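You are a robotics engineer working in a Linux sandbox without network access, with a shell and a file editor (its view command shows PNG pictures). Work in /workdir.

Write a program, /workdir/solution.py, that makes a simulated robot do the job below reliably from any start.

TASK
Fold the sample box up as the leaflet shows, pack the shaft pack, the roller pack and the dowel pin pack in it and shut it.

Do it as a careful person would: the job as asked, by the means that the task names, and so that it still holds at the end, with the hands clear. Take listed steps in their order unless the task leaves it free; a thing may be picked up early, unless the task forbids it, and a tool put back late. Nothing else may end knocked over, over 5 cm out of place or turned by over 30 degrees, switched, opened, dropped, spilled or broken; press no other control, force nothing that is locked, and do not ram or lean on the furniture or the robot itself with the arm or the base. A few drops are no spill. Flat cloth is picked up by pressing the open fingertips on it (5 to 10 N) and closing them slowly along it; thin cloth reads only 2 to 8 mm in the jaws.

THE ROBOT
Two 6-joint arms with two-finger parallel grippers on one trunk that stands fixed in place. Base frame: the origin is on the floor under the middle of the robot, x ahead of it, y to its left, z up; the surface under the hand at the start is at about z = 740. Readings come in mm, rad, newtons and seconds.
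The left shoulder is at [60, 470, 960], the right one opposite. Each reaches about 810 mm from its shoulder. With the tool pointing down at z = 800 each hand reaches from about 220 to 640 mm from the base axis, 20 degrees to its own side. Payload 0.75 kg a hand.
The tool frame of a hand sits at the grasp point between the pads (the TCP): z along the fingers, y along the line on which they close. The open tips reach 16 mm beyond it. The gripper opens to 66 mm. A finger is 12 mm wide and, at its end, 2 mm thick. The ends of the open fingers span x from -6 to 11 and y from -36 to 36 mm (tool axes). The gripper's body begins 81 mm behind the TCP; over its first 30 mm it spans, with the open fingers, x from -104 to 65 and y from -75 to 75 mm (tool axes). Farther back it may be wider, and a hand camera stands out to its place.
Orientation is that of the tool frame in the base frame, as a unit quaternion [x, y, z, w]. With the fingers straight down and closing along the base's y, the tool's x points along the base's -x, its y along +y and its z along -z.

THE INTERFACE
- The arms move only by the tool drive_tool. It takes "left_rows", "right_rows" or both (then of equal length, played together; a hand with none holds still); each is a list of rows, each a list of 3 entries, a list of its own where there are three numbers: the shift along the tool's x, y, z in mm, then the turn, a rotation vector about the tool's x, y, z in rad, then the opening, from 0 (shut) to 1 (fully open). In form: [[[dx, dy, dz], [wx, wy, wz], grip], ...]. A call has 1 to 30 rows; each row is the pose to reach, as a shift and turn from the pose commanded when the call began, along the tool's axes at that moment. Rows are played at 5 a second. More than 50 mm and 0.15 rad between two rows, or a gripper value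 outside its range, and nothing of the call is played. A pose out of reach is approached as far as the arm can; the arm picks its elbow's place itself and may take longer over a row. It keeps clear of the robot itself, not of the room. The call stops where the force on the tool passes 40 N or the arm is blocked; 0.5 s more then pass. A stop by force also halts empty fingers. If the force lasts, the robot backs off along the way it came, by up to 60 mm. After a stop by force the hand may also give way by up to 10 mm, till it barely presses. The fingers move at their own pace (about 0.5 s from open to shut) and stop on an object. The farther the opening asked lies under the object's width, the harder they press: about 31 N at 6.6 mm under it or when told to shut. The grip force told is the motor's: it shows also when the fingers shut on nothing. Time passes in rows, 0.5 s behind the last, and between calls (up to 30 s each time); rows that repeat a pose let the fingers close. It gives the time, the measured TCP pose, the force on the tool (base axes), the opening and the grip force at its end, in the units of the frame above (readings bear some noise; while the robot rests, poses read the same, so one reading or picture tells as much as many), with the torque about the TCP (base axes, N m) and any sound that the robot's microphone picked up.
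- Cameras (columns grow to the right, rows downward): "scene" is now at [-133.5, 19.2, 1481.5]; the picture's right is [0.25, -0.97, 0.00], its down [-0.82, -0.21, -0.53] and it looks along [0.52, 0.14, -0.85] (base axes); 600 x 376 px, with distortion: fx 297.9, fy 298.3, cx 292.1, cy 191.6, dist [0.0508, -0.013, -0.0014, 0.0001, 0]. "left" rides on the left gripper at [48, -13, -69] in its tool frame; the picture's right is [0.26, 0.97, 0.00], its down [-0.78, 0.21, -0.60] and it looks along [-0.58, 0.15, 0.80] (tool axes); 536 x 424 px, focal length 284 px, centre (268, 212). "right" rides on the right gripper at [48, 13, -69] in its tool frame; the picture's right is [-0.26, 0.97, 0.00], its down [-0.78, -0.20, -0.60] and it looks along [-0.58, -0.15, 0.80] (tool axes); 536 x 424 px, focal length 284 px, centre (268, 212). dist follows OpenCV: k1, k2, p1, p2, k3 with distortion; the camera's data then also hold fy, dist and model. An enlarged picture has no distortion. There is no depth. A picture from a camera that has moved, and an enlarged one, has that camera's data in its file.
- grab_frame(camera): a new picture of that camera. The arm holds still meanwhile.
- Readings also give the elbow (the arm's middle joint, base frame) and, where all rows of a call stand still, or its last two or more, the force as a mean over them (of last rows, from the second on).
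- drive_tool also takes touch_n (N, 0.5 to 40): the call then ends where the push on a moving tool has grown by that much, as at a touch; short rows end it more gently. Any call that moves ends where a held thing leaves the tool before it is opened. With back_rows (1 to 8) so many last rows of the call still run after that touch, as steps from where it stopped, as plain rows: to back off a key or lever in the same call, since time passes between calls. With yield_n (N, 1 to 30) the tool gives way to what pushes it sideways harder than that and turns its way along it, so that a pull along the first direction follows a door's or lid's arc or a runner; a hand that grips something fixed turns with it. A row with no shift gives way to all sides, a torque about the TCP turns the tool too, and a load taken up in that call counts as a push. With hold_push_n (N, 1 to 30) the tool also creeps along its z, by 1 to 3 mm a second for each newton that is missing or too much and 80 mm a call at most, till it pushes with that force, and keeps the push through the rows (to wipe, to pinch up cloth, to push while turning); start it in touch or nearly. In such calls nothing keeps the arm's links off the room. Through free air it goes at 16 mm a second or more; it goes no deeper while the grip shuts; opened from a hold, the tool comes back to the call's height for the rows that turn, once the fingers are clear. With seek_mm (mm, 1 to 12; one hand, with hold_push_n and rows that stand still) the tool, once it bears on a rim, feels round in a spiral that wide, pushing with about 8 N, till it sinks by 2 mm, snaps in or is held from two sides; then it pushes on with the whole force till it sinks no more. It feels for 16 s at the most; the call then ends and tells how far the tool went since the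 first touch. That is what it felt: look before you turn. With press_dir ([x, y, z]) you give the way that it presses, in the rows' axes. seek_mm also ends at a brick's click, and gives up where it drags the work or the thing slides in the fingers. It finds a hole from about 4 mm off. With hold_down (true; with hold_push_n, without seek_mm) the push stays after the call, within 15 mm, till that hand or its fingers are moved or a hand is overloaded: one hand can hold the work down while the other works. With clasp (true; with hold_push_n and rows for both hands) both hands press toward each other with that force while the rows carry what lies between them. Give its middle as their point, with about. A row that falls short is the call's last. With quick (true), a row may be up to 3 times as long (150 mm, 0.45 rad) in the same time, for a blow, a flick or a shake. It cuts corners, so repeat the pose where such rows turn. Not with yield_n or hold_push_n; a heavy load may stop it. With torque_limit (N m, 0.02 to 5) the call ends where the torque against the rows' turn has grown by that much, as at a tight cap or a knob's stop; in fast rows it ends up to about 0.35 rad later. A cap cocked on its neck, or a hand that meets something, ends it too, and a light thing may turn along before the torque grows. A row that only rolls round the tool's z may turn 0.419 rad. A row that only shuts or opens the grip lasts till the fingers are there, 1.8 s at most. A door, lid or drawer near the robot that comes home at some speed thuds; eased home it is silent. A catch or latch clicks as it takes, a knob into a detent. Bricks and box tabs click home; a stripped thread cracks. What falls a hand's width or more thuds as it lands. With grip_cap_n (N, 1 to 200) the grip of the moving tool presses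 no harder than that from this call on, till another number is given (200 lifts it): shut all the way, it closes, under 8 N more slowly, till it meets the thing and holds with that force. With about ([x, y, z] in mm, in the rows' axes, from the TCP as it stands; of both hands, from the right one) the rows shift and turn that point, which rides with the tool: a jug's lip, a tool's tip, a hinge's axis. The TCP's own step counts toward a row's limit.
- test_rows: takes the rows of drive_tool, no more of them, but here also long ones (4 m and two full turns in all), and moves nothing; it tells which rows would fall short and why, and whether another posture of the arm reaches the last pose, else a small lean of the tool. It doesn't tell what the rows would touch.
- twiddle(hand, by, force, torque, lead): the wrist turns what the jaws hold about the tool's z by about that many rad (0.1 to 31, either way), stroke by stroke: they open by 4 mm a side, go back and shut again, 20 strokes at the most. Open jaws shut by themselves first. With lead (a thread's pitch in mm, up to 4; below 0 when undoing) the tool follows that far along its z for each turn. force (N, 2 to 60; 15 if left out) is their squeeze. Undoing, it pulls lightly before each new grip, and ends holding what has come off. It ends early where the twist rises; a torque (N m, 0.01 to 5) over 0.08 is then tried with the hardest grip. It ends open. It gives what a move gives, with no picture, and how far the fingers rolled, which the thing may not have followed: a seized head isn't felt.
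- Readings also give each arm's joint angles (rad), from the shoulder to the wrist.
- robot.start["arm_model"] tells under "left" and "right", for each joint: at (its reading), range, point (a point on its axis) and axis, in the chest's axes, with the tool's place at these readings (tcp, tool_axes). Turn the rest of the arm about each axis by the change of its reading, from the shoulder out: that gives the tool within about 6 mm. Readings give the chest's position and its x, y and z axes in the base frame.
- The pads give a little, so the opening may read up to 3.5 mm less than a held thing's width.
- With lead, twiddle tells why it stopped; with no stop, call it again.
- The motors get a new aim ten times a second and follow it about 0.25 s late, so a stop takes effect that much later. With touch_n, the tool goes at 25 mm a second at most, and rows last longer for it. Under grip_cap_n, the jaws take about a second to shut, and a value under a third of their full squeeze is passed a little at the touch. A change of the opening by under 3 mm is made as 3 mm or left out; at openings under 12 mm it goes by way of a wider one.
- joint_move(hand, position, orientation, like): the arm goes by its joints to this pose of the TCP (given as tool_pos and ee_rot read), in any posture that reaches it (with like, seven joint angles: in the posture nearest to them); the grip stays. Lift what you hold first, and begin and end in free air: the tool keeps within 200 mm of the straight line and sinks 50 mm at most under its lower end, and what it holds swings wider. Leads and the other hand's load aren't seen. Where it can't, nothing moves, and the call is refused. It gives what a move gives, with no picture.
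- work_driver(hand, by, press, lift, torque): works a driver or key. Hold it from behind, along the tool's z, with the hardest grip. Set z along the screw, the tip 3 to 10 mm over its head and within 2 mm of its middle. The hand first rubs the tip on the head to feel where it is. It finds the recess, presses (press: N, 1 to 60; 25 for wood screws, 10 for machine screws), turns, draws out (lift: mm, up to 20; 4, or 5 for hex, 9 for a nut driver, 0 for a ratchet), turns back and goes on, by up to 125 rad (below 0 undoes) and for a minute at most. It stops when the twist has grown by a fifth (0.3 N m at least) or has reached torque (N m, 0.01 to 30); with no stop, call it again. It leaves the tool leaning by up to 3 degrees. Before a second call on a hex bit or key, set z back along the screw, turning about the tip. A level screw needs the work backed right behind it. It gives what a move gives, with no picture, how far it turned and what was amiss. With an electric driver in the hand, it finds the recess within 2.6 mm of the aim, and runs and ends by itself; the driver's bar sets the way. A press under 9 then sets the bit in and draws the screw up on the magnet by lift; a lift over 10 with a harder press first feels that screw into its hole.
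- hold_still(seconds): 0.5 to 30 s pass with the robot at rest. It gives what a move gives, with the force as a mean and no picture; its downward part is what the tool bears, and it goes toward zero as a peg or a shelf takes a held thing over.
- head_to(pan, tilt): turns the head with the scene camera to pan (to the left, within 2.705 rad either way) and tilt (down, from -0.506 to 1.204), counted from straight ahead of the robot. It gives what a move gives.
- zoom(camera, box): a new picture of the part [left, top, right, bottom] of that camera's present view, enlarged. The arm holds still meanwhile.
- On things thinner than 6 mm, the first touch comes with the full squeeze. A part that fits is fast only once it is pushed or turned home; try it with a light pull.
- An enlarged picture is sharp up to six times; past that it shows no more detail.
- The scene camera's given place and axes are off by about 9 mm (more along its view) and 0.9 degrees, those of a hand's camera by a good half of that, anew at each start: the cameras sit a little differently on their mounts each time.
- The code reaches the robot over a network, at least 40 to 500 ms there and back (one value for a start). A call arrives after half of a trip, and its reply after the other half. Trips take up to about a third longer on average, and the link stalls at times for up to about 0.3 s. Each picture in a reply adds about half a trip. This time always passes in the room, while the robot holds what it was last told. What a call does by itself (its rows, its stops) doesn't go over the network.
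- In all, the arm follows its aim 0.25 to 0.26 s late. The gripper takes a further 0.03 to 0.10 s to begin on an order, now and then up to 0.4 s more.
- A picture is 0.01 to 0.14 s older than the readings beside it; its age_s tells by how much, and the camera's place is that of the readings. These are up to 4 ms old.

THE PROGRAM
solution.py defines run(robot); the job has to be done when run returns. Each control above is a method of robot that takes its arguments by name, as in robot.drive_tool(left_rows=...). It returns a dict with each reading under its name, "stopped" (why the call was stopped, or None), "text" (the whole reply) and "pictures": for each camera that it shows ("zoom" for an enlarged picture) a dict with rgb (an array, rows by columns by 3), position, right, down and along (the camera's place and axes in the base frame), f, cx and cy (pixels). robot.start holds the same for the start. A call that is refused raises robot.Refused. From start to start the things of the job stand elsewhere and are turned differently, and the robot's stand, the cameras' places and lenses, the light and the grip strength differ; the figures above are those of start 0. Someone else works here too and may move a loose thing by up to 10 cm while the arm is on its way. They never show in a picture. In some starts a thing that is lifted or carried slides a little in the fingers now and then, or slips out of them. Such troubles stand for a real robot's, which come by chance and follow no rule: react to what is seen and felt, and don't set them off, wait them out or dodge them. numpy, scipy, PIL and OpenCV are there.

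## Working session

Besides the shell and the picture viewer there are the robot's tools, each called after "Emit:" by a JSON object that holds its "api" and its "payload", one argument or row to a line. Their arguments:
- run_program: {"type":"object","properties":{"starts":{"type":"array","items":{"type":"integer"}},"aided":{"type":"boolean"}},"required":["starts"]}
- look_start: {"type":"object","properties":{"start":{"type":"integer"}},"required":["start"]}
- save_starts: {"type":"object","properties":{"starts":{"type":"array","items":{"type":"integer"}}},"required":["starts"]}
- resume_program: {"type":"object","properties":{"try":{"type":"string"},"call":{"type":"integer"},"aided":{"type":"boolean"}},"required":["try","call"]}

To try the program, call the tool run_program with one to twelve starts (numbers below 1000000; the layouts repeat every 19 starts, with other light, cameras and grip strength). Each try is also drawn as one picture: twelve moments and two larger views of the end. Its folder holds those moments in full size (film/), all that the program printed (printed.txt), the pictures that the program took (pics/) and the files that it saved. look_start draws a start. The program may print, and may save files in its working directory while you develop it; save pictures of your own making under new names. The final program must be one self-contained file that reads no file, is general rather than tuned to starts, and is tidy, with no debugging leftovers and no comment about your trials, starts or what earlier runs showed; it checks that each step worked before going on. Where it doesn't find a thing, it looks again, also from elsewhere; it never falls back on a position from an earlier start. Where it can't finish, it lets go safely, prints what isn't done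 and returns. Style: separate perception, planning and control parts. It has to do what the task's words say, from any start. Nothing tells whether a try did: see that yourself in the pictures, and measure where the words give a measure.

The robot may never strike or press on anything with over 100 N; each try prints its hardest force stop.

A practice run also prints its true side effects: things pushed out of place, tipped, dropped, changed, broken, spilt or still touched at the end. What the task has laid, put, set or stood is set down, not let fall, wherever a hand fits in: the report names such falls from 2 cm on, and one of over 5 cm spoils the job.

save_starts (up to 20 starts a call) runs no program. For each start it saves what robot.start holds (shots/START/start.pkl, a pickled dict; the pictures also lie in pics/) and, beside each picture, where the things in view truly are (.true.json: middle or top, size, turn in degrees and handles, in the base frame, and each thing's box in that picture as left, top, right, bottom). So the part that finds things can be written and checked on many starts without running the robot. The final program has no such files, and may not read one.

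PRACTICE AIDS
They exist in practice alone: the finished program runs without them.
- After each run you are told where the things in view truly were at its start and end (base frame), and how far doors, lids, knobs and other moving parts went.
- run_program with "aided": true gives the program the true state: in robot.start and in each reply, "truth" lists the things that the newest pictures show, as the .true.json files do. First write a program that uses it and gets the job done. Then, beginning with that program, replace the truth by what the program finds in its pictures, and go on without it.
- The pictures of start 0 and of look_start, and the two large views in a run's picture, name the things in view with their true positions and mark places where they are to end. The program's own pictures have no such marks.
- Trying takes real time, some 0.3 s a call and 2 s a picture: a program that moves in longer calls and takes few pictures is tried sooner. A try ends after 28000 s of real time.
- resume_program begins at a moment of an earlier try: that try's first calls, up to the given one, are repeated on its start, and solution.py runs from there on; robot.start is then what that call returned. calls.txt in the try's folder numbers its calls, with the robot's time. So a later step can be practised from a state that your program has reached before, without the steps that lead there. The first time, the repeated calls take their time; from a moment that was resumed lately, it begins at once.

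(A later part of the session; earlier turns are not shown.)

```bash
cd /workdir && ls runs/061_start42 | head -30; grep -n "seat_front" runs/061_start42/log.txt runs/061_start39/log.txt runs/060_start32/log.txt; sed -n 1,3p runs/061_start42/calls.txt | cut -c1-300
```

```text
calls.txt
ck_fold_ears.pkl
ck_fold_front.pkl
ck_fold_lid.pkl
ck_look_round.pkl
ck_pack.pkl
ck_park_packs.pkl
ck_raise_back.pkl
ck_raise_sides.pkl
ck_shut.pkl
d
film
film.png
log.txt
pics
printed.txt
solution.py
runs/061_start42/log.txt:313:> seat_front 2 #331 t=606
runs/061_start42/log.txt:316:   .336 seat_front:1845 l tip=[-73.4  11.5  72.9] d=[-1.4  1.2 -1.1] f=[ 0.7 -0.7  0.6] w=0.0 F=4 g=22.8
runs/061_start42/log.txt:317:   .337 seat_front:1848 r tip=[ 34.8 -77.7  25. ] d=[ 4.8  1.8 11.5] f=[-0.1  0.4 -6.4] w=8.2 F=14 g=15.6
runs/061_start42/log.txt:318:   .338 seat_front:1849 l tip=[-73.2 -78.8  72.3] d=[-1.2  1.2 -0.7] f=[ 0.4 -0.8  1.9] w=0.0 F=12 g=22.6
runs/061_start42/log.txt:319:   .339 seat_front:1850 l tip=[-72.  -80.8  73. ] d=[ 0.  -0.9 -0. ] f=[ 0.9 -1.8  0.7] w=0.0 F=14 g=23.0
runs/061_start42/log.txt:320:   .340 seat_front:1851 l tip=[-72.  -78.4  60.6] d=[0.  1.5 0.5] f=[ 0.8 -1.8 -6.3] w=0.0 F=12 g=22.6
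runs/061_start42/log.txt:321:   .341 seat_front:1855 l tip=[-72.2 -78.2  60.3] d=[-0.2  0.2 -0.3] f=[ -0.5   3.9 -15.2] w=0.0 F=22 g=22.6
runs/061_start42/log.txt:322:   .342 seat_front:1856 r tip=[ 34.7 -77.3  24.9] d=[ 4.7  2.2 11.4] f=[-0.8 -0.3 -5.7] w=12.5 F=2 g=0.3
runs/061_start42/log.txt:324:   .344 seat_front:1855 l tip=[-72.5 -76.6  59.4] d=[-0.2  0.8 -0.5] f=[  0.1   3.8 -22.3] w=0.0 F=26 g=22.8
runs/061_start42/log.txt:325:   .344 seat_front:1855 l tip=[-72.5 -76.6  59.4] d=[-0.2  0.8 -0.5] f=[  0.1   3.8 -22.3] w=0.0 F=26 g=22.8
runs/061_start42/log.txt:326:   .345 seat_front:1856 r tip=[ 34.6 -77.1  25. ] d=[ 0.2 -0.1 -0. ] f=[-3.5 -3.4  4.1] w=8.2 F=19 g=31.0
runs/061_start42/log.txt:327:   .346 seat_front:1855 l tip=[-72.6 -76.5  59.3] d=[-0.1  0.  -0.1] f=[ -0.5   5.7 -25.2] w=0.0 F=34 g=22.8
runs/061_start42/log.txt:328:   .347 seat_front:1856 r tip=[ 34.6 -77.1  24.9] d=[ 0.2 -0.1 -0.1] f=[-3.5 -3.4  4.1] w=8.2 F=20 g=31.0
runs/061_start42/log.txt:329:   .348 seat_front:1855 l tip=[-72.7 -76.4  59.2] d=[-0.1  0.  -0.1] f=[ -0.5   6.2 -28.6] w=0.0 F=34 g=22.5
runs/061_start42/log.txt:330:   .349 seat_front:1856 r tip=[ 34.5 -77.1  24.8] d=[ 0.1 -0.1 -0.1] f=[-3.3 -3.3  4.5] w=8.2 F=19 g=31.1
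runs/061_start42/log.txt:332:   .350 seat_front:1855 l tip=[-70.3 -76.6  61.7] d=[0. 0. 0.] f=[-0.  -0.3  6.3] w=0.0 F=3 g=0.0
runs/061_start42/log.txt:333:   .351 seat_front:1856 r tip=[ 34.5 -77.4  25.7] d=[ 0.3 -0.2  0.8] f=[ 0.9  0.9 -1.5] w=8.2 F=5 g=30.5
runs/061_start42/log.txt:335:   .352 seat_front:1855 l tip=[-70.6 -76.   60.6] d=[0. 0. 0.] f=[ 0.1 -0.7  6.2] w=0.0 F=3 g=0.1
runs/061_start42/log.txt:336:   .353 seat_front:1856 r tip=[ 34.4 -77.5  25.1] d=[-0.3 -0.6 -0.3] f=[ 0.3  0.3 -0.2] w=8.2 F=13 g=30.9
runs/061_start42/log.txt:337:   .354 seat_front:1857 l tip=[-79.4 -72.7  76.2] d=[-2.   2.  -4.1] f=[-0.1  0.2  4. ] w=0.0 F=15 g=0.0
runs/061_start42/log.txt:338:   .355 seat_front:1848 r tip=[ 34.3 -77.9  24.8] d=[-0.5 -1.  -0.6] f=[0.4 0.4 0.3] w=8.5 F=8 g=16.4
runs/061_start42/log.txt:339:   .356 seat_front:1849 l tip=[-74.5 -81.7  69.6] d=[-2.5  0.8 -3.4] f=[-0.1  0.7  2. ] w=0.0 F=11 g=0.0
runs/061_start42/log.txt:340:   .357 seat_front:1850 l tip=[-73.  -83.1  70.1] d=[-1.  -0.5 -2.9] f=[ 1.7 -3.2  0.6] w=0.0 F=14 g=0.0
runs/061_start42/log.txt:341:   .358 seat_front:1850 l tip=[-71.  -82.6  70.2] d=[ 1.  -0.1 -2.8] f=[ 1.5 -3.   0.4] w=0.0 F=10 g=0.0
runs/061_start42/log.txt:342:   .359 seat_front:1850 l tip=[-71.4 -78.6  64.9] d=[ 0.6  4.  -8.1] f=[ 0.7 -1.6  3.7] w=0.0 F=5 g=0.0
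runs/061_start42/log.txt:343:   .360 seat_front:1851 l tip=[-72.6 -81.8  60.2] d=[-0.6  0.7  0.2] f=[-0.2  0.2 -5.5] w=0.0 F=15 g=0.0
runs/061_start42/log.txt:344:   .361 seat_front:1855 l tip=[-73.  -81.3  60.1] d=[-0.4  0.5 -0.1] f=[ -0.3   3.8 -15.8] w=0.0 F=29 g=0.0
runs/061_start42/log.txt:346:   .362 seat_front:1856 r tip=[ 33.7 -78.9  23.4] d=[-1.1 -2.  -2. ] f=[-1.4 -1.3  3.5] w=9.8 F=8 g=1.7
runs/061_start42/log.txt:347:   .363 seat_front:1857 l tip=[-80.7 -79.2  76.3] d=[-1.6  1.2 -4. ] f=[-0.8  2.1  4. ] w=0.0 F=16 g=0.1
runs/061_start42/log.txt:348:   .364 seat_front:1860 l tip=[-72.6  11.8  80.2] d=[-0.6  1.5 -3.9] f=[-2.3  4.1  5.7] w=0.0 F=11 g=0.0
runs/061_start39/log.txt:358:> seat_front 2 #376 t=650
runs/061_start39/log.txt:361:   .381 seat_front:1845 l tip=[-73.8   9.6  74.5] d=[-1.8  0.1  0.4] f=[ 2.4 -3.5 -2.8] w=0.0 F=4 g=21.1
runs/061_start39/log.txt:362:   .382 seat_front:1848 r tip=[ 34.8 -78.5  24.4] d=[ 4.8  1.  10.9] f=[ 1.6  1.9 -8.2] w=8.4 F=14 g=16.1
runs/061_start39/log.txt:363:   .383 seat_front:1849 l tip=[-74.4 -80.2  72.7] d=[-2.4  0.5 -0.3] f=[ 0.6 -0.7  0.4] w=0.0 F=14 g=21.1
runs/061_start39/log.txt:364:   .384 seat_front:1850 l tip=[-71.8 -80.9  73.2] d=[ 0.2 -0.3  0.2] f=[ 0.6 -0.8  0.1] w=0.0 F=16 g=21.2
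runs/061_start39/log.txt:365:   .385 seat_front:1851 l tip=[-71.8 -79.   62. ] d=[0.2 1.6 1.9] f=[ 1.1 -2.3 -8. ] w=0.0 F=14 g=21.6
runs/061_start39/log.txt:366:   .386 seat_front:1855 l tip=[-72.  -78.9  61.7] d=[-0.2  0.1 -0.3] f=[ -0.1   3.3 -16.3] w=0.0 F=26 g=21.6
runs/061_start39/log.txt:367:   .387 seat_front:1856 r tip=[ 34.2 -77.8  24.3] d=[ 4.2  1.7 10.8] f=[ 1.3  1.5 -7.9] w=9.7 F=1 g=1.1
runs/061_start39/log.txt:370:   .390 seat_front:1855 l tip=[-71.9 -77.2  60.4] d=[0.3 0.4 0.2] f=[ -0.1   4.2 -22.6] w=0.0 F=29 g=21.3
runs/061_start39/log.txt:371:   .390 seat_front:1855 l tip=[-71.9 -77.2  60.4] d=[0.3 0.4 0.2] f=[ -0.1   4.2 -22.6] w=0.0 F=29 g=21.3
runs/061_start39/log.txt:372:   .390 seat_front:1855 l tip=[-71.9 -77.2  60.4] d=[0.3 0.4 0.2] f=[ -0.1   4.2 -22.6] w=0.0 F=29 g=21.3
runs/061_start39/log.txt:373:   .391 seat_front:1856 r tip=[ 34.3 -77.5  24.1] d=[ 0.1  0.2 -0.1] f=[-3.5 -3.7  4.7] w=8.4 F=16 g=27.8
runs/061_start39/log.txt:374:   .392 seat_front:1855 l tip=[-72.1 -77.1  60.2] d=[-0.2 -0.1 -0.1] f=[ -0.3   5.4 -26.8] w=0.0 F=35 g=21.1
runs/061_start39/log.txt:375:   .393 seat_front:1856 r tip=[ 34.3 -77.5  23.9] d=[ 0.1  0.2 -0.3] f=[-3.8 -4.   5.2] w=8.4 F=15 g=27.8
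runs/061_start39/log.txt:377:   .394 seat_front:1855 l tip=[-69.3 -77.1  62.4] d=[0. 0. 0.] f=[ 0.  -0.5  8.7] w=0.0 F=4 g=0.0
runs/061_start39/log.txt:378:   .395 seat_front:1856 r tip=[ 34.4 -77.7  24.1] d=[ 0.  -0.1  0.1] f=[-1.3 -1.3  1.8] w=8.4 F=14 g=28.4
runs/061_start39/log.txt:380:   .396 seat_front:1855 l tip=[-71.4 -76.1  60.9] d=[0. 0. 0.] f=[ 0.3 -0.8  7. ] w=0.0 F=3 g=0.0
runs/061_start39/log.txt:381:   .397 seat_front:1856 r tip=[ 34.4 -78.   23.9] d=[-0.1 -0.5  0.1] f=[-2.3 -2.4  2.8] w=8.4 F=16 g=27.7
runs/061_start39/log.txt:383:   .398 seat_front:1855 l tip=[-71.6 -75.8  60.9] d=[0. 0. 0.] f=[ 0.3 -0.9  6.3] w=0.0 F=3 g=0.0
runs/061_start39/log.txt:384:   .399 seat_front:1856 r tip=[ 34.3 -78.   23.9] d=[ 0.  -0.2  0.1] f=[-0.8 -0.8  1. ] w=8.4 F=13 g=28.4
runs/061_start39/log.txt:385:   .400 seat_front:1857 l tip=[-80.4 -71.2  76.3] d=[-1.8  3.3 -4. ] f=[-0.8  1.6  5. ] w=0.0 F=16 g=0.1
runs/061_start39/log.txt:386:   .401 seat_front:1848 r tip=[ 34.3 -78.   24. ] d=[ 0.  -0.2  0.2] f=[-0.8 -0.8  1. ] w=8.6 F=12 g=17.4
runs/061_start39/log.txt:387:   .402 seat_front:1849 l tip=[-73.4 -78.6  69.3] d=[-1.4  4.7 -3.7] f=[-1.1  2.1  4.9] w=0.0 F=15 g=0.1
runs/061_start39/log.txt:388:   .403 seat_front:1850 l tip=[-71.4 -84.7  68.7] d=[ 0.5 -1.4 -4.3] f=[-2.6  5.1  7. ] w=0.0 F=15 g=0.0
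runs/061_start39/log.txt:389:   .404 seat_front:1850 l tip=[-72.5 -83.9  68.3] d=[-0.5 -0.7 -4.7] f=[-0.1  0.1  4.8] w=0.0 F=4 g=0.0
runs/061_start39/log.txt:390:   .405 seat_front:1851 l tip=[-73.2 -83.5  61.2] d=[-1.2 -0.3  1.2] f=[-0.1  0.5 -6.5] w=0.0 F=18 g=0.1
runs/061_start39/log.txt:391:   .406 seat_front:1855 l tip=[-73.7 -82.5  60.9] d=[-0.5  1.  -0.3] f=[ -1.    5.  -15.2] w=0.0 F=22 g=0.1
runs/061_start39/log.txt:393:   .407 seat_front:1856 r tip=[ 34.6 -77.8  23.8] d=[ 0.3 -0.   0.1] f=[-0.8 -0.8  1. ] w=9.7 F=14 g=0.6
runs/061_start39/log.txt:394:   .408 seat_front:1857 l tip=[-82.6 -80.5  75.5] d=[-2.8  1.6 -4.9] f=[-0.2  0.8  3.3] w=0.0 F=17 g=0.0
runs/061_start39/log.txt:395:   .409 seat_front:1860 l tip=[-72.7   9.3  79.2] d=[-0.7 -0.2 -4.8] f=[-1.4  2.7  3.3] w=0.0 F=13 g=0.0
runs/060_start32/log.txt:342:> seat_front 2 #353 t=517
runs/060_start32/log.txt:345:   .358 seat_front:1835 l tip=[-73.4  11.6  74.3] d=[-1.4  0.7  0.3] f=[ 1.8 -2.6 -1.8] w=0.0 F=4 g=24.4
runs/060_start32/log.txt:346:   .359 seat_front:1838 r tip=[ 34.2 -77.1  24.8] d=[ 4.2  2.9 11.3] f=[-1.3 -1.1 -4.7] w=8.2 F=15 g=19.9
runs/060_start32/log.txt:347:   .360 seat_front:1839 l tip=[-73.1 -77.5  71.5] d=[-1.1  1.8 -1.6] f=[-0.9  1.9  3. ] w=0.0 F=14 g=24.3
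runs/060_start32/log.txt:348:   .361 seat_front:1840 l tip=[-72.5 -79.8  72.4] d=[-0.5 -0.5 -0.6] f=[-0.3  0.8  1.9] w=0.0 F=14 g=24.0
runs/060_start32/log.txt:349:   .362 seat_front:1841 l tip=[-72.7 -77.7  60.1] d=[-0.7  1.6  0.1] f=[ 1.3 -2.2 -7. ] w=0.0 F=13 g=24.5
runs/060_start32/log.txt:350:   .363 seat_front:1845 l tip=[-73.1 -76.9  60.1] d=[-0.5  0.8  0. ] f=[ -0.9   4.9 -14.3] w=0.0 F=20 g=24.4
runs/060_start32/log.txt:351:   .364 seat_front:1846 r tip=[ 34.4 -76.6  24.6] d=[ 4.4  3.4 11.1] f=[-2.3 -2.1 -3.8] w=8.2 F=14 g=19.8
runs/060_start32/log.txt:352:   .365 seat_front:1845 l tip=[-73.2 -76.7  59.8] d=[-0.1  0.1 -0.3] f=[ -0.5   5.  -21.6] w=0.0 F=34 g=24.4
runs/060_start32/log.txt:353:   .366 seat_front:1846 r tip=[ 34.5 -76.7  24.1] d=[ 4.5  3.3 10.6] f=[-3.  -2.8 -3.1] w=8.5 F=12 g=20.2
runs/060_start32/log.txt:355:   .367 seat_front:1845 l tip=[-70.  -76.   62.5] d=[0. 0. 0.] f=[-1.4  2.4  9.2] w=0.0 F=2 g=0.0
runs/060_start32/log.txt:356:   .368 seat_front:1846 r tip=[ 34.5 -76.7  23.7] d=[ 0.  -0.1 -0. ] f=[-1.8 -1.8  2.5] w=8.5 F=14 g=19.8
runs/060_start32/log.txt:357:   .369 seat_front:1845 l tip=[-72.4 -75.2  59.5] d=[-1.4  1.4 -3.3] f=[ -0.2   5.9 -27.7] w=0.0 F=38 g=0.1
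runs/060_start32/log.txt:358:   .370 seat_front:1846 r tip=[ 34.4 -76.5  23.7] d=[-0.   0.2  0. ] f=[-2.5 -2.5  3.2] w=8.5 F=14 g=20.0
runs/060_start32/log.txt:360:   .371 seat_front:1845 l tip=[-71.7 -75.   60.1] d=[0. 0. 0.] f=[ 0.4 -0.6  5.7] w=0.0 F=2 g=0.1
runs/060_start32/log.txt:361:   .372 seat_front:1846 r tip=[ 34.2 -76.6  23.8] d=[-0.1  0.   0. ] f=[-0.7 -0.7  0.4] w=8.5 F=13 g=20.1
runs/060_start32/log.txt:363:   .373 seat_front:1845 l tip=[-71.8 -74.9  60.1] d=[0. 0. 0.] f=[ 0.2 -0.7  6.8] w=0.0 F=3 g=0.1
runs/060_start32/log.txt:364:   .374 seat_front:1846 r tip=[ 34.2 -77.1  23.6] d=[-0.  -0.2 -0.2] f=[-0.5 -0.4  0.6] w=8.5 F=14 g=20.6
runs/060_start32/log.txt:366:   .375 seat_front:1845 l tip=[-71.9 -74.3  60.1] d=[0. 0. 0.] f=[ 0.2 -0.8  6.9] w=0.0 F=3 g=0.0
runs/060_start32/log.txt:367:   .376 seat_front:1846 r tip=[ 34.  -77.1  23.4] d=[ 0.  -0.2 -0. ] f=[-0.3 -0.3  0.3] w=8.5 F=11 g=20.6
runs/060_start32/log.txt:368:   .377 seat_front:1847 l tip=[-73.4 -71.2  80.1] d=[-1.5  3.2 -5.1] f=[ 1.2 -2.5  2.1] w=0.0 F=7 g=0.0
runs/060_start32/log.txt:369:   .378 seat_front:1838 r tip=[ 34.  -77.   23.4] d=[ 0.1 -0.1 -0. ] f=[-0.3 -0.3  0.3] w=8.5 F=11 g=19.8
runs/060_start32/log.txt:370:   .379 seat_front:1839 l tip=[-73.7 -78.9  69.2] d=[-1.7  2.9 -3.8] f=[ 0.6 -1.   2.2] w=0.0 F=15 g=0.1
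runs/060_start32/log.txt:371:   .380 seat_front:1840 l tip=[-71.9 -81.4  69. ] d=[ 0.1  0.4 -4. ] f=[ 0.1 -0.1  3.1] w=0.0 F=16 g=0.0
runs/060_start32/log.txt:372:   .381 seat_front:1841 l tip=[-72.6 -80.3  60.3] d=[-0.6  1.6  0.3] f=[-0.2  0.5 -4.9] w=0.0 F=15 g=0.0
runs/060_start32/log.txt:373:   .382 seat_front:1845 l tip=[-73.  -79.6  59.7] d=[-0.4  0.7 -0.6] f=[ -0.1   3.1 -16.3] w=0.0 F=30 g=0.0
runs/060_start32/log.txt:374:   .383 seat_front:1846 r tip=[ 34.7 -77.7  23.7] d=[ 0.8 -0.8  0.3] f=[-0.4 -0.2  0.4] w=8.5 F=13 g=20.4
runs/060_start32/log.txt:375:   .384 seat_front:1845 l tip=[-73.2 -79.5  59.5] d=[-0.2  0.2 -0.2] f=[ -1.1   6.4 -21.9] w=0.0 F=39 g=0.0
runs/060_start32/log.txt:376:   .385 seat_front:1846 r tip=[ 34.7 -77.7  23.6] d=[ 0.8 -0.8  0.2] f=[-0.4 -0.2  0.3] w=8.5 F=13 g=20.5
runs/060_start32/log.txt:378:   .386 seat_front:1845 l tip=[-72.4 -79.5  60.2] d=[0. 0. 0.] f=[-1.9  3.4  9.1] w=0.0 F=4 g=0.1
runs/060_start32/log.txt:379:   .387 seat_front:1846 r tip=[ 34.6 -77.8  23.7] d=[0.  0.1 0. ] f=[-0.5 -0.4  0.4] w=8.5 F=10 g=20.4
runs/060_start32/log.txt:380:   .388 seat_front:1845 l tip=[-73.2 -79.2  59.4] d=[-0.9  0.4 -0.9] f=[  0.1   5.2 -29.4] w=0.0 F=38 g=0.0
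runs/060_start32/log.txt:381:   .389 seat_front:1846 r tip=[ 34.8 -77.3  23.6] d=[ 0.2  0.5 -0.1] f=[-2.6 -2.6  3. ] w=8.5 F=18 g=20.8
runs/060_start32/log.txt:382:   .390 seat_front:1845 l tip=[-73.1 -78.5  59.4] d=[0.2 0.7 0. ] f=[  0.7   4.  -30.5] w=0.0 F=36 g=0.0
runs/060_start32/log.txt:383:   .391 seat_front:1846 r tip=[ 34.7 -77.   23.3] d=[ 0.1  0.8 -0.4] f=[-3.1 -3.3  3.9] w=8.5 F=18 g=20.7
runs/060_start32/log.txt:385:   .392 seat_front:1845 l tip=[-72.5 -78.   60.1] d=[0. 0. 0.] f=[ 0.1 -0.6  6.9] w=0.0 F=2 g=0.1
runs/060_start32/log.txt:386:   .393 seat_front:1846 r tip=[ 34.5 -77.1  23.4] d=[-0.1 -0.   0. ] f=[-2.8 -2.8  3.3] w=8.5 F=13 g=20.8
runs/060_start32/log.txt:388:   .394 seat_front:1845 l tip=[-72.7 -77.5  60. ] d=[0. 0. 0.] f=[ 0.3 -0.9  6.6] w=0.0 F=3 g=0.1
runs/060_start32/log.txt:389:   .395 seat_front:1846 r tip=[ 34.3 -76.8  23.4] d=[-0.1  0.1  0.1] f=[-2.4 -2.6  2.7] w=8.5 F=14 g=20.7
runs/060_start32/log.txt:390:   .396 seat_front:1847 l tip=[-73.7 -75.1  81.4] d=[-0.9  2.4 -3.9] f=[-0.9  1.8  3.6] w=0.0 F=6 g=0.0
runs/060_start32/log.txt:391:   .397 seat_front:1838 r tip=[ 34.4 -76.9  23.4] d=[-0.  -0.   0.1] f=[-2.3 -2.5  3.1] w=8.5 F=15 g=20.6
runs/060_start32/log.txt:392:   .398 seat_front:1839 l tip=[-73.8 -73.   68.4] d=[-1.8  3.6 -4.6] f=[-1.8  3.6  6. ] w=0.0 F=4 g=0.1
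runs/060_start32/log.txt:393:   .399 seat_front:1840 l tip=[-74.6 -67.9  58.4] d=[ -2.6   8.7 -14.6] f=[-1.4  2.7  5.6] w=0.0 F=14 g=0.1
runs/060_start32/log.txt:394:   .400 seat_front:1840 l tip=[-71.1 -73.9  59.5] d=[  0.9   2.7 -13.5] f=[-0.9  1.2  4.1] w=0.0 F=16 g=0.1
runs/060_start32/log.txt:395:   .401 seat_front:1840 l tip=[-69.9 -75.6  59.5] d=[  2.1   1.  -13.5] f=[ 0.8 -2.6  0.8] w=0.0 F=17 g=0.1
runs/060_start32/log.txt:396:   .402 seat_front:1841 l tip=[-69.6 -75.2  57.7] d=[ 2.4  1.3 -2.3] f=[-3.6  6.6 -1.1] w=0.0 F=18 g=0.1
runs/060_start32/log.txt:397:   .403 seat_front:1845 l tip=[-69.7 -75.1  57.3] d=[-0.1  0.1 -0.4] f=[ -0.3   3.5 -15.5] w=0.0 F=25 g=0.1
runs/060_start32/log.txt:398:   .404 seat_front:1846 r tip=[ 36.4 -78.9  23.7] d=[ 2.  -2.1  0.4] f=[-2.6 -2.2  3.1] w=8.5 F=9 g=20.6
runs/060_start32/log.txt:400:   .405 seat_front:1845 l tip=[-60.7 -55.3  30. ] d=[0. 0. 0.] f=[-0.1 -0.2  8. ] w=0.0 F=6 g=0.0
runs/060_start32/log.txt:401:   .406 seat_front:1846 r tip=[ 34.5 -78.8  23.7] d=[-1.3 -0.7 -0.3] f=[ 1.6  1.5 -0.8] w=8.5 F=6 g=20.1
runs/060_start32/log.txt:402:   .407 seat_front:1847 l tip=[-71.  -61.1  87. ] d=[-10.4  -5.8   2.2] f=[0.4 2.2 0.2] w=0.0 F=6 g=0.0
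runs/060_start32/log.txt:403:   .408 seat_front:1850 l tip=[-83.4   4.3  82.7] d=[-11.4  -6.6  -1.3] f=[0.4 3.1 1.7] w=0.0 F=13 g=0.0
runs/060_start32/log.txt:433:> seat_front 2 #439 t=630
< truncated lines 131-164 >
...  0.2] w=8.5 F=15 g=25.6
runs/060_start32/log.txt:478:   .478 seat_front:1845 l tip=[-72.1 -80.7  60.7] d=[0. 0. 0.] f=[ 0.2 -1.   6.6] w=0.0 F=5 g=0.1
runs/060_start32/log.txt:479:   .479 seat_front:1846 r tip=[ 30.4 -76.9  17.4] d=[ 0.1 -0.1 -0. ] f=[-0.4 -0.3  0.4] w=8.2 F=12 g=24.6
runs/060_start32/log.txt:481:   .480 seat_front:1845 l tip=[-72.1 -80.2  60.4] d=[0. 0. 0.] f=[ 0.3 -1.   7. ] w=0.0 F=3 g=0.1
runs/060_start32/log.txt:482:   .481 seat_front:1846 r tip=[ 30.4 -76.   18.8] d=[-0.1  0.8  1.7] f=[ 0.2  0.  -1.2] w=9.2 F=5 g=3.8
runs/060_start32/log.txt:483:   .482 seat_front:1847 l tip=[-73.  -78.3  80.2] d=[-0.9  2.  -5.3] f=[ 0.1 -0.3  2.7] w=0.0 F=5 g=0.1
runs/060_start32/log.txt:484:   .483 seat_front:1838 r tip=[ 30.8 -75.2  19.1] d=[0.3 1.6 1.9] f=[ 0.2 -0.1 -1.3] w=8.8 F=4 g=11.8
runs/060_start32/log.txt:485:   .484 seat_front:1839 l tip=[-71.6 -74.5  65.6] d=[ 0.4  3.8 -7.4] f=[-1.3  2.3  5.2] w=0.0 F=10 g=0.2
runs/060_start32/log.txt:486:   .485 seat_front:1840 l tip=[-73.2 -71.3  59.2] d=[ -1.2   7.  -13.9] f=[-1.6  2.4  3.8] w=0.0 F=15 g=0.0
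runs/060_start32/log.txt:487:   .486 seat_front:1840 l tip=[-71.4 -76.1  59.3] d=[  0.6   2.3 -13.8] f=[-1.   0.8  3.3] w=0.0 F=18 g=0.1
runs/060_start32/log.txt:488:   .487 seat_front:1840 l tip=[-70.9 -78.2  59.6] d=[  1.1   0.1 -13.4] f=[-0.7 -0.1  2.1] w=0.0 F=18 g=0.1
runs/060_start32/log.txt:489:   .488 seat_front:1841 l tip=[-72.2 -73.9  53.1] d=[-0.2  4.4 -7. ] f=[-0.9  1.3 -0.7] w=0.0 F=6 g=0.1
runs/060_start32/log.txt:490:   .489 seat_front:1845 l tip=[-62.5 -53.5  29.8] d=[  9.7  20.4 -23.3] f=[ 0.3 -2.2 -5.7] w=0.0 F=14 g=0.1
runs/060_start32/log.txt:491:   .490 seat_front:1846 r tip=[ 32.4 -77.5  19.4] d=[ 1.9 -0.7  2.2] f=[ 0.2  0.5 -1.7] w=8.8 F=5 g=7.3
runs/060_start32/log.txt:492:   .491 seat_front:1847 l tip=[-73.6 -72.4  80.2] d=[-1.4  1.5 -4.7] f=[-1.1  2.4  4.9] w=0.0 F=6 g=0.1
runs/060_start32/log.txt:493:   .492 seat_front:1850 l tip=[-73.4  10.6  78.4] d=[-1.4  1.4 -5.6] f=[-0.3  0.6  4.2] w=0.0 F=13 g=0.1
runs/060_start32/log.txt:539:> seat_front 2 #537 t=761
runs/060_start32/log.txt:542:   .542 seat_front:1835 l tip=[-75.2   9.6  73.2] d=[-3.2  1.  -0.9] f=[-0.2  0.8  3. ] w=0.0 F=3 g=25.6
runs/060_start32/log.txt:543:   .543 seat_front:1838 r tip=[ 31.6 -79.4  20.1] d=[1.6 0.6 6.6] f=[ 2.1  1.9 -6.3] w=8.2 F=12 g=23.9
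runs/060_start32/log.txt:544:   .544 seat_front:1839 l tip=[-73.8 -81.1  72.3] d=[-1.8  0.5 -0.7] f=[ 2.4 -4.7 -2. ] w=0.0 F=15 g=25.7
runs/060_start32/log.txt:545:   .545 seat_front:1840 l tip=[-72.1 -81.3  72.2] d=[-0.1  0.3 -0.8] f=[ 1.8 -3.5 -0.6] w=0.0 F=14 g=25.5
runs/060_start32/log.txt:546:   .546 seat_front:1841 l tip=[-72.7 -80.3  60.5] d=[-0.7  1.3  0.5] f=[ 0.3 -0.5 -6.3] w=0.0 F=16 g=25.8
runs/060_start32/log.txt:547:   .547 seat_front:1845 l tip=[-72.8 -80.1  60.2] d=[-0.1  0.1 -0.3] f=[ -0.3   3.4 -15.7] w=0.0 F=29 g=25.3
runs/060_start32/log.txt:548:   .548 seat_front:1846 r tip=[ 31.9 -79.1  19.9] d=[1.9 0.9 6.4] f=[ 1.1  0.9 -5.3] w=8.2 F=10 g=24.5
runs/060_start32/log.txt:549:   .549 seat_front:1845 l tip=[-72.8 -80.1  60.2] d=[-0.  0. -0.] f=[ -1.1   6.3 -20.7] w=0.0 F=30 g=25.5
runs/060_start32/log.txt:550:   .550 seat_front:1846 r tip=[ 31.8 -78.9  19.3] d=[1.8 1.1 5.8] f=[-0.1 -0.1 -3. ] w=8.2 F=11 g=24.1
runs/060_start32/log.txt:552:   .551 seat_front:1845 l tip=[-70.3 -79.6  62.1] d=[0. 0. 0.] f=[-2.2  4.2 13.1] w=0.0 F=5 g=0.0
runs/060_start32/log.txt:553:   .552 seat_front:1846 r tip=[ 31.1 -79.8  19.1] d=[-0.7 -0.9  0.3] f=[ 1.4  1.4 -1.4] w=8.2 F=4 g=23.9
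runs/060_start32/log.txt:555:   .553 seat_front:1845 l tip=[-71.2 -78.5  60.1] d=[0. 0. 0.] f=[ 0.2 -0.7  7.3] w=0.0 F=3 g=0.1
runs/060_start32/log.txt:556:   .554 seat_front:1846 r tip=[ 31.3 -79.3  18.9] d=[-0.   0.1  0.1] f=[-2.  -1.9  1.9] w=8.2 F=13 g=24.3
runs/060_start32/log.txt:558:   .555 seat_front:1845 l tip=[-71.3 -78.5  60.2] d=[0. 0. 0.] f=[ 0.2 -0.7  6.8] w=0.0 F=3 g=0.1
runs/060_start32/log.txt:559:   .556 seat_front:1846 r tip=[ 31.3 -79.4  19. ] d=[-0.1 -0.1  0.1] f=[-1.8 -1.8  2.3] w=8.2 F=7 g=24.1
runs/060_start32/log.txt:561:   .557 seat_front:1845 l tip=[-71.7 -78.4  60.3] d=[0. 0. 0.] f=[ 0.3 -1.   5.9] w=0.0 F=5 g=0.0
runs/060_start32/log.txt:562:   .558 seat_front:1846 r tip=[ 31.1 -79.8  18.9] d=[-0.2 -0.3 -0.3] f=[-0.1 -0.1  0.5] w=8.2 F=14 g=24.0
runs/060_start32/log.txt:564:   .559 seat_front:1845 l tip=[-71.9 -78.   60.1] d=[0. 0. 0.] f=[ 0.2 -0.8  7.2] w=0.0 F=3 g=0.0
runs/060_start32/log.txt:565:   .560 seat_front:1846 r tip=[ 31.  -80.1  18.9] d=[-0.1 -0.2 -0. ] f=[-0.6 -0.5  1. ] w=8.2 F=15 g=24.7
runs/060_start32/log.txt:566:   .561 seat_front:1847 l tip=[-72.7 -77.1  80.9] d=[-0.8  0.9 -4.6] f=[ 1.  -2.   1.1] w=0.0 F=7 g=0.0
runs/060_start32/log.txt:567:   .562 seat_front:1838 r tip=[ 31.  -80.1  18.9] d=[-0.1 -0.2 -0. ] f=[-0.6 -0.5  1. ] w=8.2 F=14 g=24.3
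runs/060_start32/log.txt:568:   .563 seat_front:1839 l tip=[-72.6 -81.9  68.4] d=[-0.6  2.3 -4.6] f=[ 1.  -2.   1.2] w=0.0 F=16 g=0.1
runs/060_start32/log.txt:569:   .564 seat_front:1840 l tip=[-72.3 -84.3  67.7] d=[-0.3 -0.1 -5.3] f=[ 0.4 -0.9  2.4] w=0.0 F=16 g=0.0
runs/060_start32/log.txt:570:   .565 seat_front:1841 l tip=[-73.4 -83.9  60.2] d=[-1.4  0.3  0.2] f=[ 0.1  0.4 -6.6] w=0.0 F=19 g=0.1
runs/060_start32/log.txt:571:   .566 seat_front:1845 l tip=[-73.7 -83.4  60. ] d=[-0.3  0.5 -0.2] f=[ -0.8   4.5 -14.9] w=0.0 F=28 g=0.1
runs/060_start32/log.txt:572:   .567 seat_front:1846 r tip=[ 31.9 -80.6  18.8] d=[ 0.7 -0.7 -0.1] f=[-0.6 -0.3  0.3] w=8.2 F=16 g=24.3
runs/060_start32/log.txt:573:   .568 seat_front:1845 l tip=[-73.8 -83.5  59.9] d=[-0.  -0.1 -0.2] f=[ -0.2   4.5 -22.3] w=0.0 F=30 g=0.1
runs/060_start32/log.txt:574:   .569 seat_front:1846 r tip=[ 31.9 -80.6  18.8] d=[ 0.7 -0.7 -0.1] f=[-0.6 -0.3  0.3] w=8.5 F=16 g=23.9
runs/060_start32/log.txt:575:   .570 seat_front:1845 l tip=[-74.  -83.2  59.8] d=[-0.2  0.2 -0. ] f=[  0.1   4.6 -27.2] w=0.0 F=31 g=0.2
runs/060_start32/log.txt:576:   .571 seat_front:1846 r tip=[ 31.6 -80.6  18.8] d=[ 0.5 -0.7 -0.2] f=[-0.5 -0.4  0.3] w=8.5 F=16 g=24.8
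runs/060_start32/log.txt:578:   .572 seat_front:1845 l tip=[-73.1 -83.2  60.5] d=[0. 0. 0.] f=[ 0.1 -0.6  6.6] w=0.0 F=2 g=0.1
runs/060_start32/log.txt:579:   .573 seat_front:1846 r tip=[ 31.5 -80.8  18.8] d=[-0.1  0.   0. ] f=[ 0.4  0.2 -1. ] w=8.2 F=4 g=24.2
runs/060_start32/log.txt:581:   .574 seat_front:1845 l tip=[-73.3 -83.1  60.5] d=[0. 0. 0.] f=[ 0.2 -0.8  7.4] w=0.0 F=4 g=0.3
runs/060_start32/log.txt:582:   .575 seat_front:1846 r tip=[ 31.5 -80.9  18.8] d=[-0.   0.  -0.1] f=[ 0.1 -0.  -0.5] w=8.2 F=4 g=24.4
runs/060_start32/log.txt:584:   .576 seat_front:1845 l tip=[-73.4 -83.   60.5] d=[0. 0. 0.] f=[ 0.2 -0.7  7.9] w=0.0 F=3 g=0.0
runs/060_start32/log.txt:585:   .577 seat_front:1846 r tip=[ 31.7 -81.2  18.9] d=[ 0.1 -0.2 -0.1] f=[-1.2 -1.2  2.1] w=8.2 F=12 g=24.8
runs/060_start32/log.txt:587:   .578 seat_front:1845 l tip=[-73.6 -82.1  59.9] d=[0. 0. 0.] f=[ 0.2 -0.7  7.7] w=0.0 F=3 g=0.0
runs/060_start32/log.txt:588:   .579 seat_front:1846 r tip=[ 31.5 -80.6  18.9] d=[ 0.1 -0.   0. ] f=[ 0.  -0.1  0.2] w=8.5 F=9 g=24.3
runs/060_start32/log.txt:589:   .580 seat_front:1847 l tip=[-74.5 -80.1  77.3] d=[-0.8  2.  -8.1] f=[ 0.3 -0.6  3.2] w=0.0 F=7 g=0.1
runs/060_start32/log.txt:590:   .581 seat_front:1838 r tip=[ 31.4 -80.5  18.9] d=[0.  0.1 0. ] f=[ 0.2  0.  -0.5] w=8.5 F=10 g=24.8
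runs/060_start32/log.txt:591:   .582 seat_front:1839 l tip=[-71.6 -78.8  67.9] d=[ 0.4  0.1 -5.1] f=[-1.4  2.9  2.5] w=0.0 F=3 g=0.1
runs/060_start32/log.txt:592:   .583 seat_front:1841 l tip=[-72.3 -77.9  59.4] d=[-0.3  1.  -0.7] f=[-1.2  2.6 -4. ] w=0.0 F=18 g=0.1
runs/060_start32/log.txt:593:   .584 seat_front:1845 l tip=[-72.5 -77.4  59.1] d=[-0.1  0.5 -0.3] f=[  0.5   2.1 -17.4] w=0.0 F=32 g=0.0
runs/060_start32/log.txt:594:   .585 seat_front:1846 r tip=[ 32.8 -81.7  19. ] d=[ 1.4 -1.1  0.1] f=[-0.1  0.2 -0.6] w=8.5 F=10 g=24.0
runs/060_start32/log.txt:595:   .586 seat_front:1845 l tip=[-72.5 -77.2  59. ] d=[ 0.   0.3 -0.1] f=[  0.3   3.6 -23.6] w=0.0 F=29 g=0.0
runs/060_start32/log.txt:596:   .587 seat_front:1846 r tip=[ 32.8 -81.3  19. ] d=[ 1.4 -0.7  0.2] f=[-0.8 -0.5  0.1] w=8.5 F=10 g=24.2
runs/060_start32/log.txt:597:   .588 seat_front:1845 l tip=[-72.7 -76.9  58.9] d=[-0.1  0.1 -0.1] f=[  0.2   4.7 -28. ] w=0.0 F=34 g=0.1
runs/060_start32/log.txt:598:   .589 seat_front:1846 r tip=[ 32.6 -81.2  19.1] d=[ 1.2 -0.6  0.2] f=[-0.7 -0.6  0.1] w=8.5 F=10 g=25.1
runs/060_start32/log.txt:599:   .590 seat_front:1845 l tip=[-72.7 -76.8  58.8] d=[-0.1  0.1 -0.1] f=[ -0.4   6.4 -29.7] w=0.0 F=39 g=0.0
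runs/060_start32/log.txt:602:   .593 seat_front:1846 r tip=[ 32.7 -80.9  19.1] d=[ 1.3 -0.4  0.3] f=[-2.3 -1.9  1.9] w=8.5 F=13 g=24.3
runs/060_start32/log.txt:603:   .593 seat_front:1846 r tip=[ 32.7 -80.9  19.1] d=[ 1.3 -0.4  0.3] f=[-2.3 -1.9  1.9] w=8.5 F=13 g=24.3
runs/060_start32/log.txt:606:   .595 seat_front:1847 l tip=[-57.6 -74.2  74.1] d=[15.1  2.6 15.2] f=[  0.1  -1.3 -23.9] w=0.0 F=8 g=0.0
runs/060_start32/log.txt:607:   .595 seat_front:1847 l tip=[-57.6 -74.2  74.1] d=[15.1  2.6 15.2] f=[  0.1  -1.3 -23.9] w=0.0 F=8 g=0.0
runs/060_start32/log.txt:634:> seat_front 2 #621 t=877
runs/060_start32/log.txt:637:   .626 seat_front:1835 l tip=[-73.8   9.1  73.3] d=[-1.8  0.3 -0.8] f=[-0.5  0.9  2.1] w=0.0 F=4 g=25.5
runs/060_start32/log.txt:638:   .627 seat_front:1838 r tip=[ 33.1 -79.3  20.5] d=[3.1 0.7 7. ] f=[ 1.9  2.2 -7.1] w=8.2 F=12 g=23.6
runs/060_start32/log.txt:639:   .628 seat_front:1839 l tip=[-73.5 -80.7  72.8] d=[-1.5  0.7 -0.2] f=[ 1.7 -3.2 -0.8] w=0.0 F=15 g=25.8
runs/060_start32/log.txt:640:   .629 seat_front:1840 l tip=[-72.7 -82.3  72.6] d=[-0.7 -0.9 -0.4] f=[ 1.6 -2.6 -0.9] w=0.0 F=17 g=26.2
runs/060_start32/log.txt:642:   .631 seat_front:1840 l tip=[-71.8 -78.9  66.9] d=[ 0.2  2.5 -6.1] f=[-1.3  2.2  4.1] w=0.0 F=13 g=26.1
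runs/060_start32/log.txt:643:   .631 seat_front:1840 l tip=[-71.8 -78.9  66.9] d=[ 0.2  2.5 -6.1] f=[-1.3  2.2  4.1] w=0.0 F=13 g=26.1
runs/060_start32/log.txt:644:   .632 seat_front:1840 l tip=[-75.2 -78.4  64.2] d=[-3.2  3.1 -8.8] f=[ 0.6 -1.2  4. ] w=0.0 F=15 g=25.6
runs/060_start32/log.txt:645:   .633 seat_front:1841 l tip=[-74.4 -80.9  60.5] d=[-2.4  0.5  0.4] f=[  3.3  -5.7 -10.5] w=0.0 F=20 g=25.9
runs/060_start32/log.txt:646:   .634 seat_front:1845 l tip=[-74.5 -80.1  60. ] d=[-0.1  0.8 -0.4] f=[  0.3   2.5 -16.6] w=0.0 F=33 g=25.9
runs/060_start32/log.txt:647:   .635 seat_front:1846 r tip=[ 33.4 -79.2  20.1] d=[3.4 0.8 6.6] f=[ 0.8  1.1 -6.1] w=8.2 F=10 g=23.7
runs/060_start32/log.txt:649:   .636 seat_front:1845 l tip=[-74.3 -79.7  59.7] d=[0. 0. 0.] f=[ 0.2 -0.8  6.7] w=0.0 F=4 g=25.5
runs/060_start32/log.txt:650:   .637 seat_front:1846 r tip=[ 33.3 -79.5  19.6] d=[-0.  -0.1 -0. ] f=[-2.2 -2.2  3. ] w=8.2 F=14 g=24.4
runs/060_start32/log.txt:651:   .638 seat_front:1845 l tip=[-74.6 -79.2  59.6] d=[-1.1  0.5 -0.5] f=[ -0.4   5.9 -25.2] w=0.0 F=34 g=0.1
runs/060_start32/log.txt:652:   .639 seat_front:1846 r tip=[ 33.5 -79.2  19.5] d=[ 0.1  0.3 -0.1] f=[-2.9 -3.   3.7] w=8.2 F=15 g=24.7
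runs/060_start32/log.txt:654:   .640 seat_front:1845 l tip=[-73.7 -79.2  60.2] d=[0. 0. 0.] f=[ 0.2 -0.8  5. ] w=0.0 F=4 g=0.0
runs/060_start32/log.txt:655:   .641 seat_front:1846 r tip=[ 33.2 -79.4  19.8] d=[-0.1 -0.1  0.2] f=[-3.3 -3.4  4.3] w=8.2 F=14 g=24.2
runs/060_start32/log.txt:657:   .642 seat_front:1845 l tip=[-73.7 -79.3  60.3] d=[0. 0. 0.] f=[ 0.2 -0.7  5.8] w=0.0 F=3 g=0.0
runs/060_start32/log.txt:658:   .643 seat_front:1846 r tip=[ 33.2 -79.5  19.6] d=[-0.2  0.1  0. ] f=[-0.9 -1.   1. ] w=8.2 F=14 g=25.0
runs/060_start32/log.txt:660:   .644 seat_front:1845 l tip=[-73.8 -78.9  60.2] d=[0. 0. 0.] f=[ 0.2 -0.8  7.7] w=0.0 F=5 g=0.1
runs/060_start32/log.txt:661:   .645 seat_front:1846 r tip=[ 33.1 -79.9  19.6] d=[-0.1 -0.1  0. ] f=[ 0.3  0.3 -0.5] w=8.2 F=5 g=24.3
runs/060_start32/log.txt:663:   .646 seat_front:1845 l tip=[-74.3 -79.1  60. ] d=[0. 0. 0.] f=[ 0.2 -0.8  7.1] w=0.0 F=3 g=0.0
runs/060_start32/log.txt:664:   .647 seat_front:1846 r tip=[ 32.9 -80.   19.6] d=[0. 0. 0.] f=[-0.  -0.  -0.3] w=8.2 F=4 g=24.8
runs/060_start32/log.txt:665:   .648 seat_front:1847 l tip=[-74.7 -77.7  82. ] d=[-0.3  1.4 -3.3] f=[ 1.3 -2.8  0.3] w=0.0 F=8 g=0.0
runs/060_start32/log.txt:666:   .649 seat_front:1838 r tip=[ 32.8 -80.2  19.5] d=[-0.1 -0.2 -0. ] f=[ 0.7  0.7 -1. ] w=8.2 F=3 g=24.2
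runs/060_start32/log.txt:667:   .650 seat_front:1839 l tip=[-73.6 -81.3  67.8] d=[-1.6  2.8 -5.2] f=[-0.8  1.5  3.5] w=0.0 F=15 g=0.0
runs/060_start32/log.txt:668:   .651 seat_front:1840 l tip=[-72.7 -83.7  67.1] d=[-0.7  0.3 -5.9] f=[-0.4  0.6  3.6] w=0.0 F=16 g=0.1
runs/060_start32/log.txt:669:   .652 seat_front:1841 l tip=[-72.5 -84.2  59.9] d=[-0.5 -0.2 -0.1] f=[-0.2  0.5 -6.8] w=0.0 F=18 g=0.0
runs/060_start32/log.txt:670:   .653 seat_front:1845 l tip=[-72.6 -83.8  59.7] d=[-0.1  0.4 -0.2] f=[  0.    2.8 -16.6] w=0.0 F=25 g=0.1
runs/060_start32/log.txt:671:   .654 seat_front:1846 r tip=[ 34.1 -81.6  19.4] d=[ 1.2 -1.6 -0.1] f=[-2.  -1.7  2.7] w=8.5 F=12 g=24.6
runs/060_start32/log.txt:672:   .655 seat_front:1845 l tip=[-72.5 -83.4  59.6] d=[ 0.1  0.4 -0.1] f=[ -0.7   5.8 -23.1] w=0.0 F=31 g=0.1
runs/060_start32/log.txt:673:   .656 seat_front:1846 r tip=[ 34.2 -81.5  19.3] d=[ 1.3 -1.5 -0.2] f=[-2.  -1.7  2.5] w=8.5 F=12 g=25.0
runs/060_start32/log.txt:675:   .657 seat_front:1845 l tip=[-71.9 -83.3  60.2] d=[0. 0. 0.] f=[-1.4  2.4  6.9] w=0.0 F=3 g=0.1
runs/060_start32/log.txt:676:   .658 seat_front:1846 r tip=[ 34.1 -81.6  19.5] d=[-0.1 -0.   0.1] f=[-2.7 -2.7  3.8] w=8.5 F=14 g=24.7
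runs/060_start32/log.txt:678:   .659 seat_front:1845 l tip=[-71.8 -83.2  60.5] d=[0. 0. 0.] f=[ 0.2 -0.7  7.1] w=0.0 F=4 g=0.0
runs/060_start32/log.txt:679:   .660 seat_front:1846 r tip=[ 33.7 -81.1  19.5] d=[-0.4  0.4 -0. ] f=[-1.  -1.2  1.1] w=8.5 F=13 g=24.7
runs/060_start32/log.txt:681:   .661 seat_front:1845 l tip=[-72.  -83.2  60.4] d=[0. 0. 0.] f=[ 0.2 -0.8  6.4] w=0.0 F=4 g=0.1
runs/060_start32/log.txt:682:   .662 seat_front:1846 r tip=[ 33.7 -81.1  19.7] d=[-0.1 -0.1  0.2] f=[-0.9 -1.   1.1] w=8.5 F=14 g=24.6
runs/060_start32/log.txt:684:   .663 seat_front:1845 l tip=[-72.1 -83.2  60.4] d=[0. 0. 0.] f=[ 0.2 -0.7  7. ] w=0.0 F=2 g=0.0
runs/060_start32/log.txt:685:   .664 seat_front:1846 r tip=[ 33.8 -81.   19.5] d=[ 0.  0. -0.] f=[-3.  -3.1  3.5] w=8.5 F=13 g=24.6
runs/060_start32/log.txt:687:   .665 seat_front:1845 l tip=[-72.4 -81.   59.1] d=[0. 0. 0.] f=[ 0.2 -0.7  6.5] w=0.0 F=2 g=0.1
runs/060_start32/log.txt:688:   .666 seat_front:1846 r tip=[ 33.5 -79.8  19.7] d=[0. 0. 0.] f=[ 0.1  0.1 -0.7] w=9.2 F=8 g=4.3
runs/060_start32/log.txt:689:   .667 seat_front:1847 l tip=[-73.7 -79.   83.7] d=[-1.3  2.  -1.8] f=[ 1.3 -2.6  1. ] w=0.0 F=9 g=0.0
runs/060_start32/log.txt:690:   .668 seat_front:1850 l tip=[-72.2  10.1  81.5] d=[-0.2  1.4 -2.5] f=[ 0.8 -1.4  0.9] w=0.0 F=13 g=0.1
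1 1.8 s joint_move
2 4.5 s joint_move
3 6.1 s head_to
```

```bash
cd /workdir
grep -n "def seat_front" -A27 runs/061_start42/solution.py | tail -19; grep -A1 "EXTRA 38[89]" runs/061_start39/log.txt | grep EXTRA | cut -c1-400
```

```text
1845-        C.go("left", Step(raised(away, 30), 0), away)
1846-        for offset, light in ((-2.2, 8.8), (-4.8, 9.3), (0.5, 8.5)):
1847-            T = seat_pose(box, wall + offset)
1848-            C.go("right", Step(width=5), hold=1)
1849-            C.go("left", raised(T, 13))
1850-            C.settle("left", 1.0, level=True)
1851-            C.go("left", T, Step(force=-6 * UP), step=4, hold=1)
1852-            for force in (16, 22, 26, 29, 33, 42):
1853-                if C.clicks < clicks and gap(C.tool("left"), T)[0] < 12:
1854-                    with contextlib.suppress(Stopped):
1855-                        C.go("left", Step(C.tool("left"), force=force * push), hold=1, wary=True)
1856-                    C.go("right", Step(width=light), hold=2)
1857-            C.go("left", Step(force=FREE), backed(raised(C.goal("left"), 8 + T[2, 3] - C.goal("left")[2, 3]), 14))
1858-            if C.clicks >= clicks:
1859-                break
1860-        C.go("left", raised(away, 10))
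1861-        self.stand_back("left", 0, 40)
1862-        return C.clicks >= clicks
1863-
   EXTRA 388 ['stopped in row 1 (right hand): the held thing left the tool; the commanded pose is now the measured one']
   EXTRA 389 ['stopped in row 1 (right hand): the held thing left the tool; the commanded pose is now the measured one']
```

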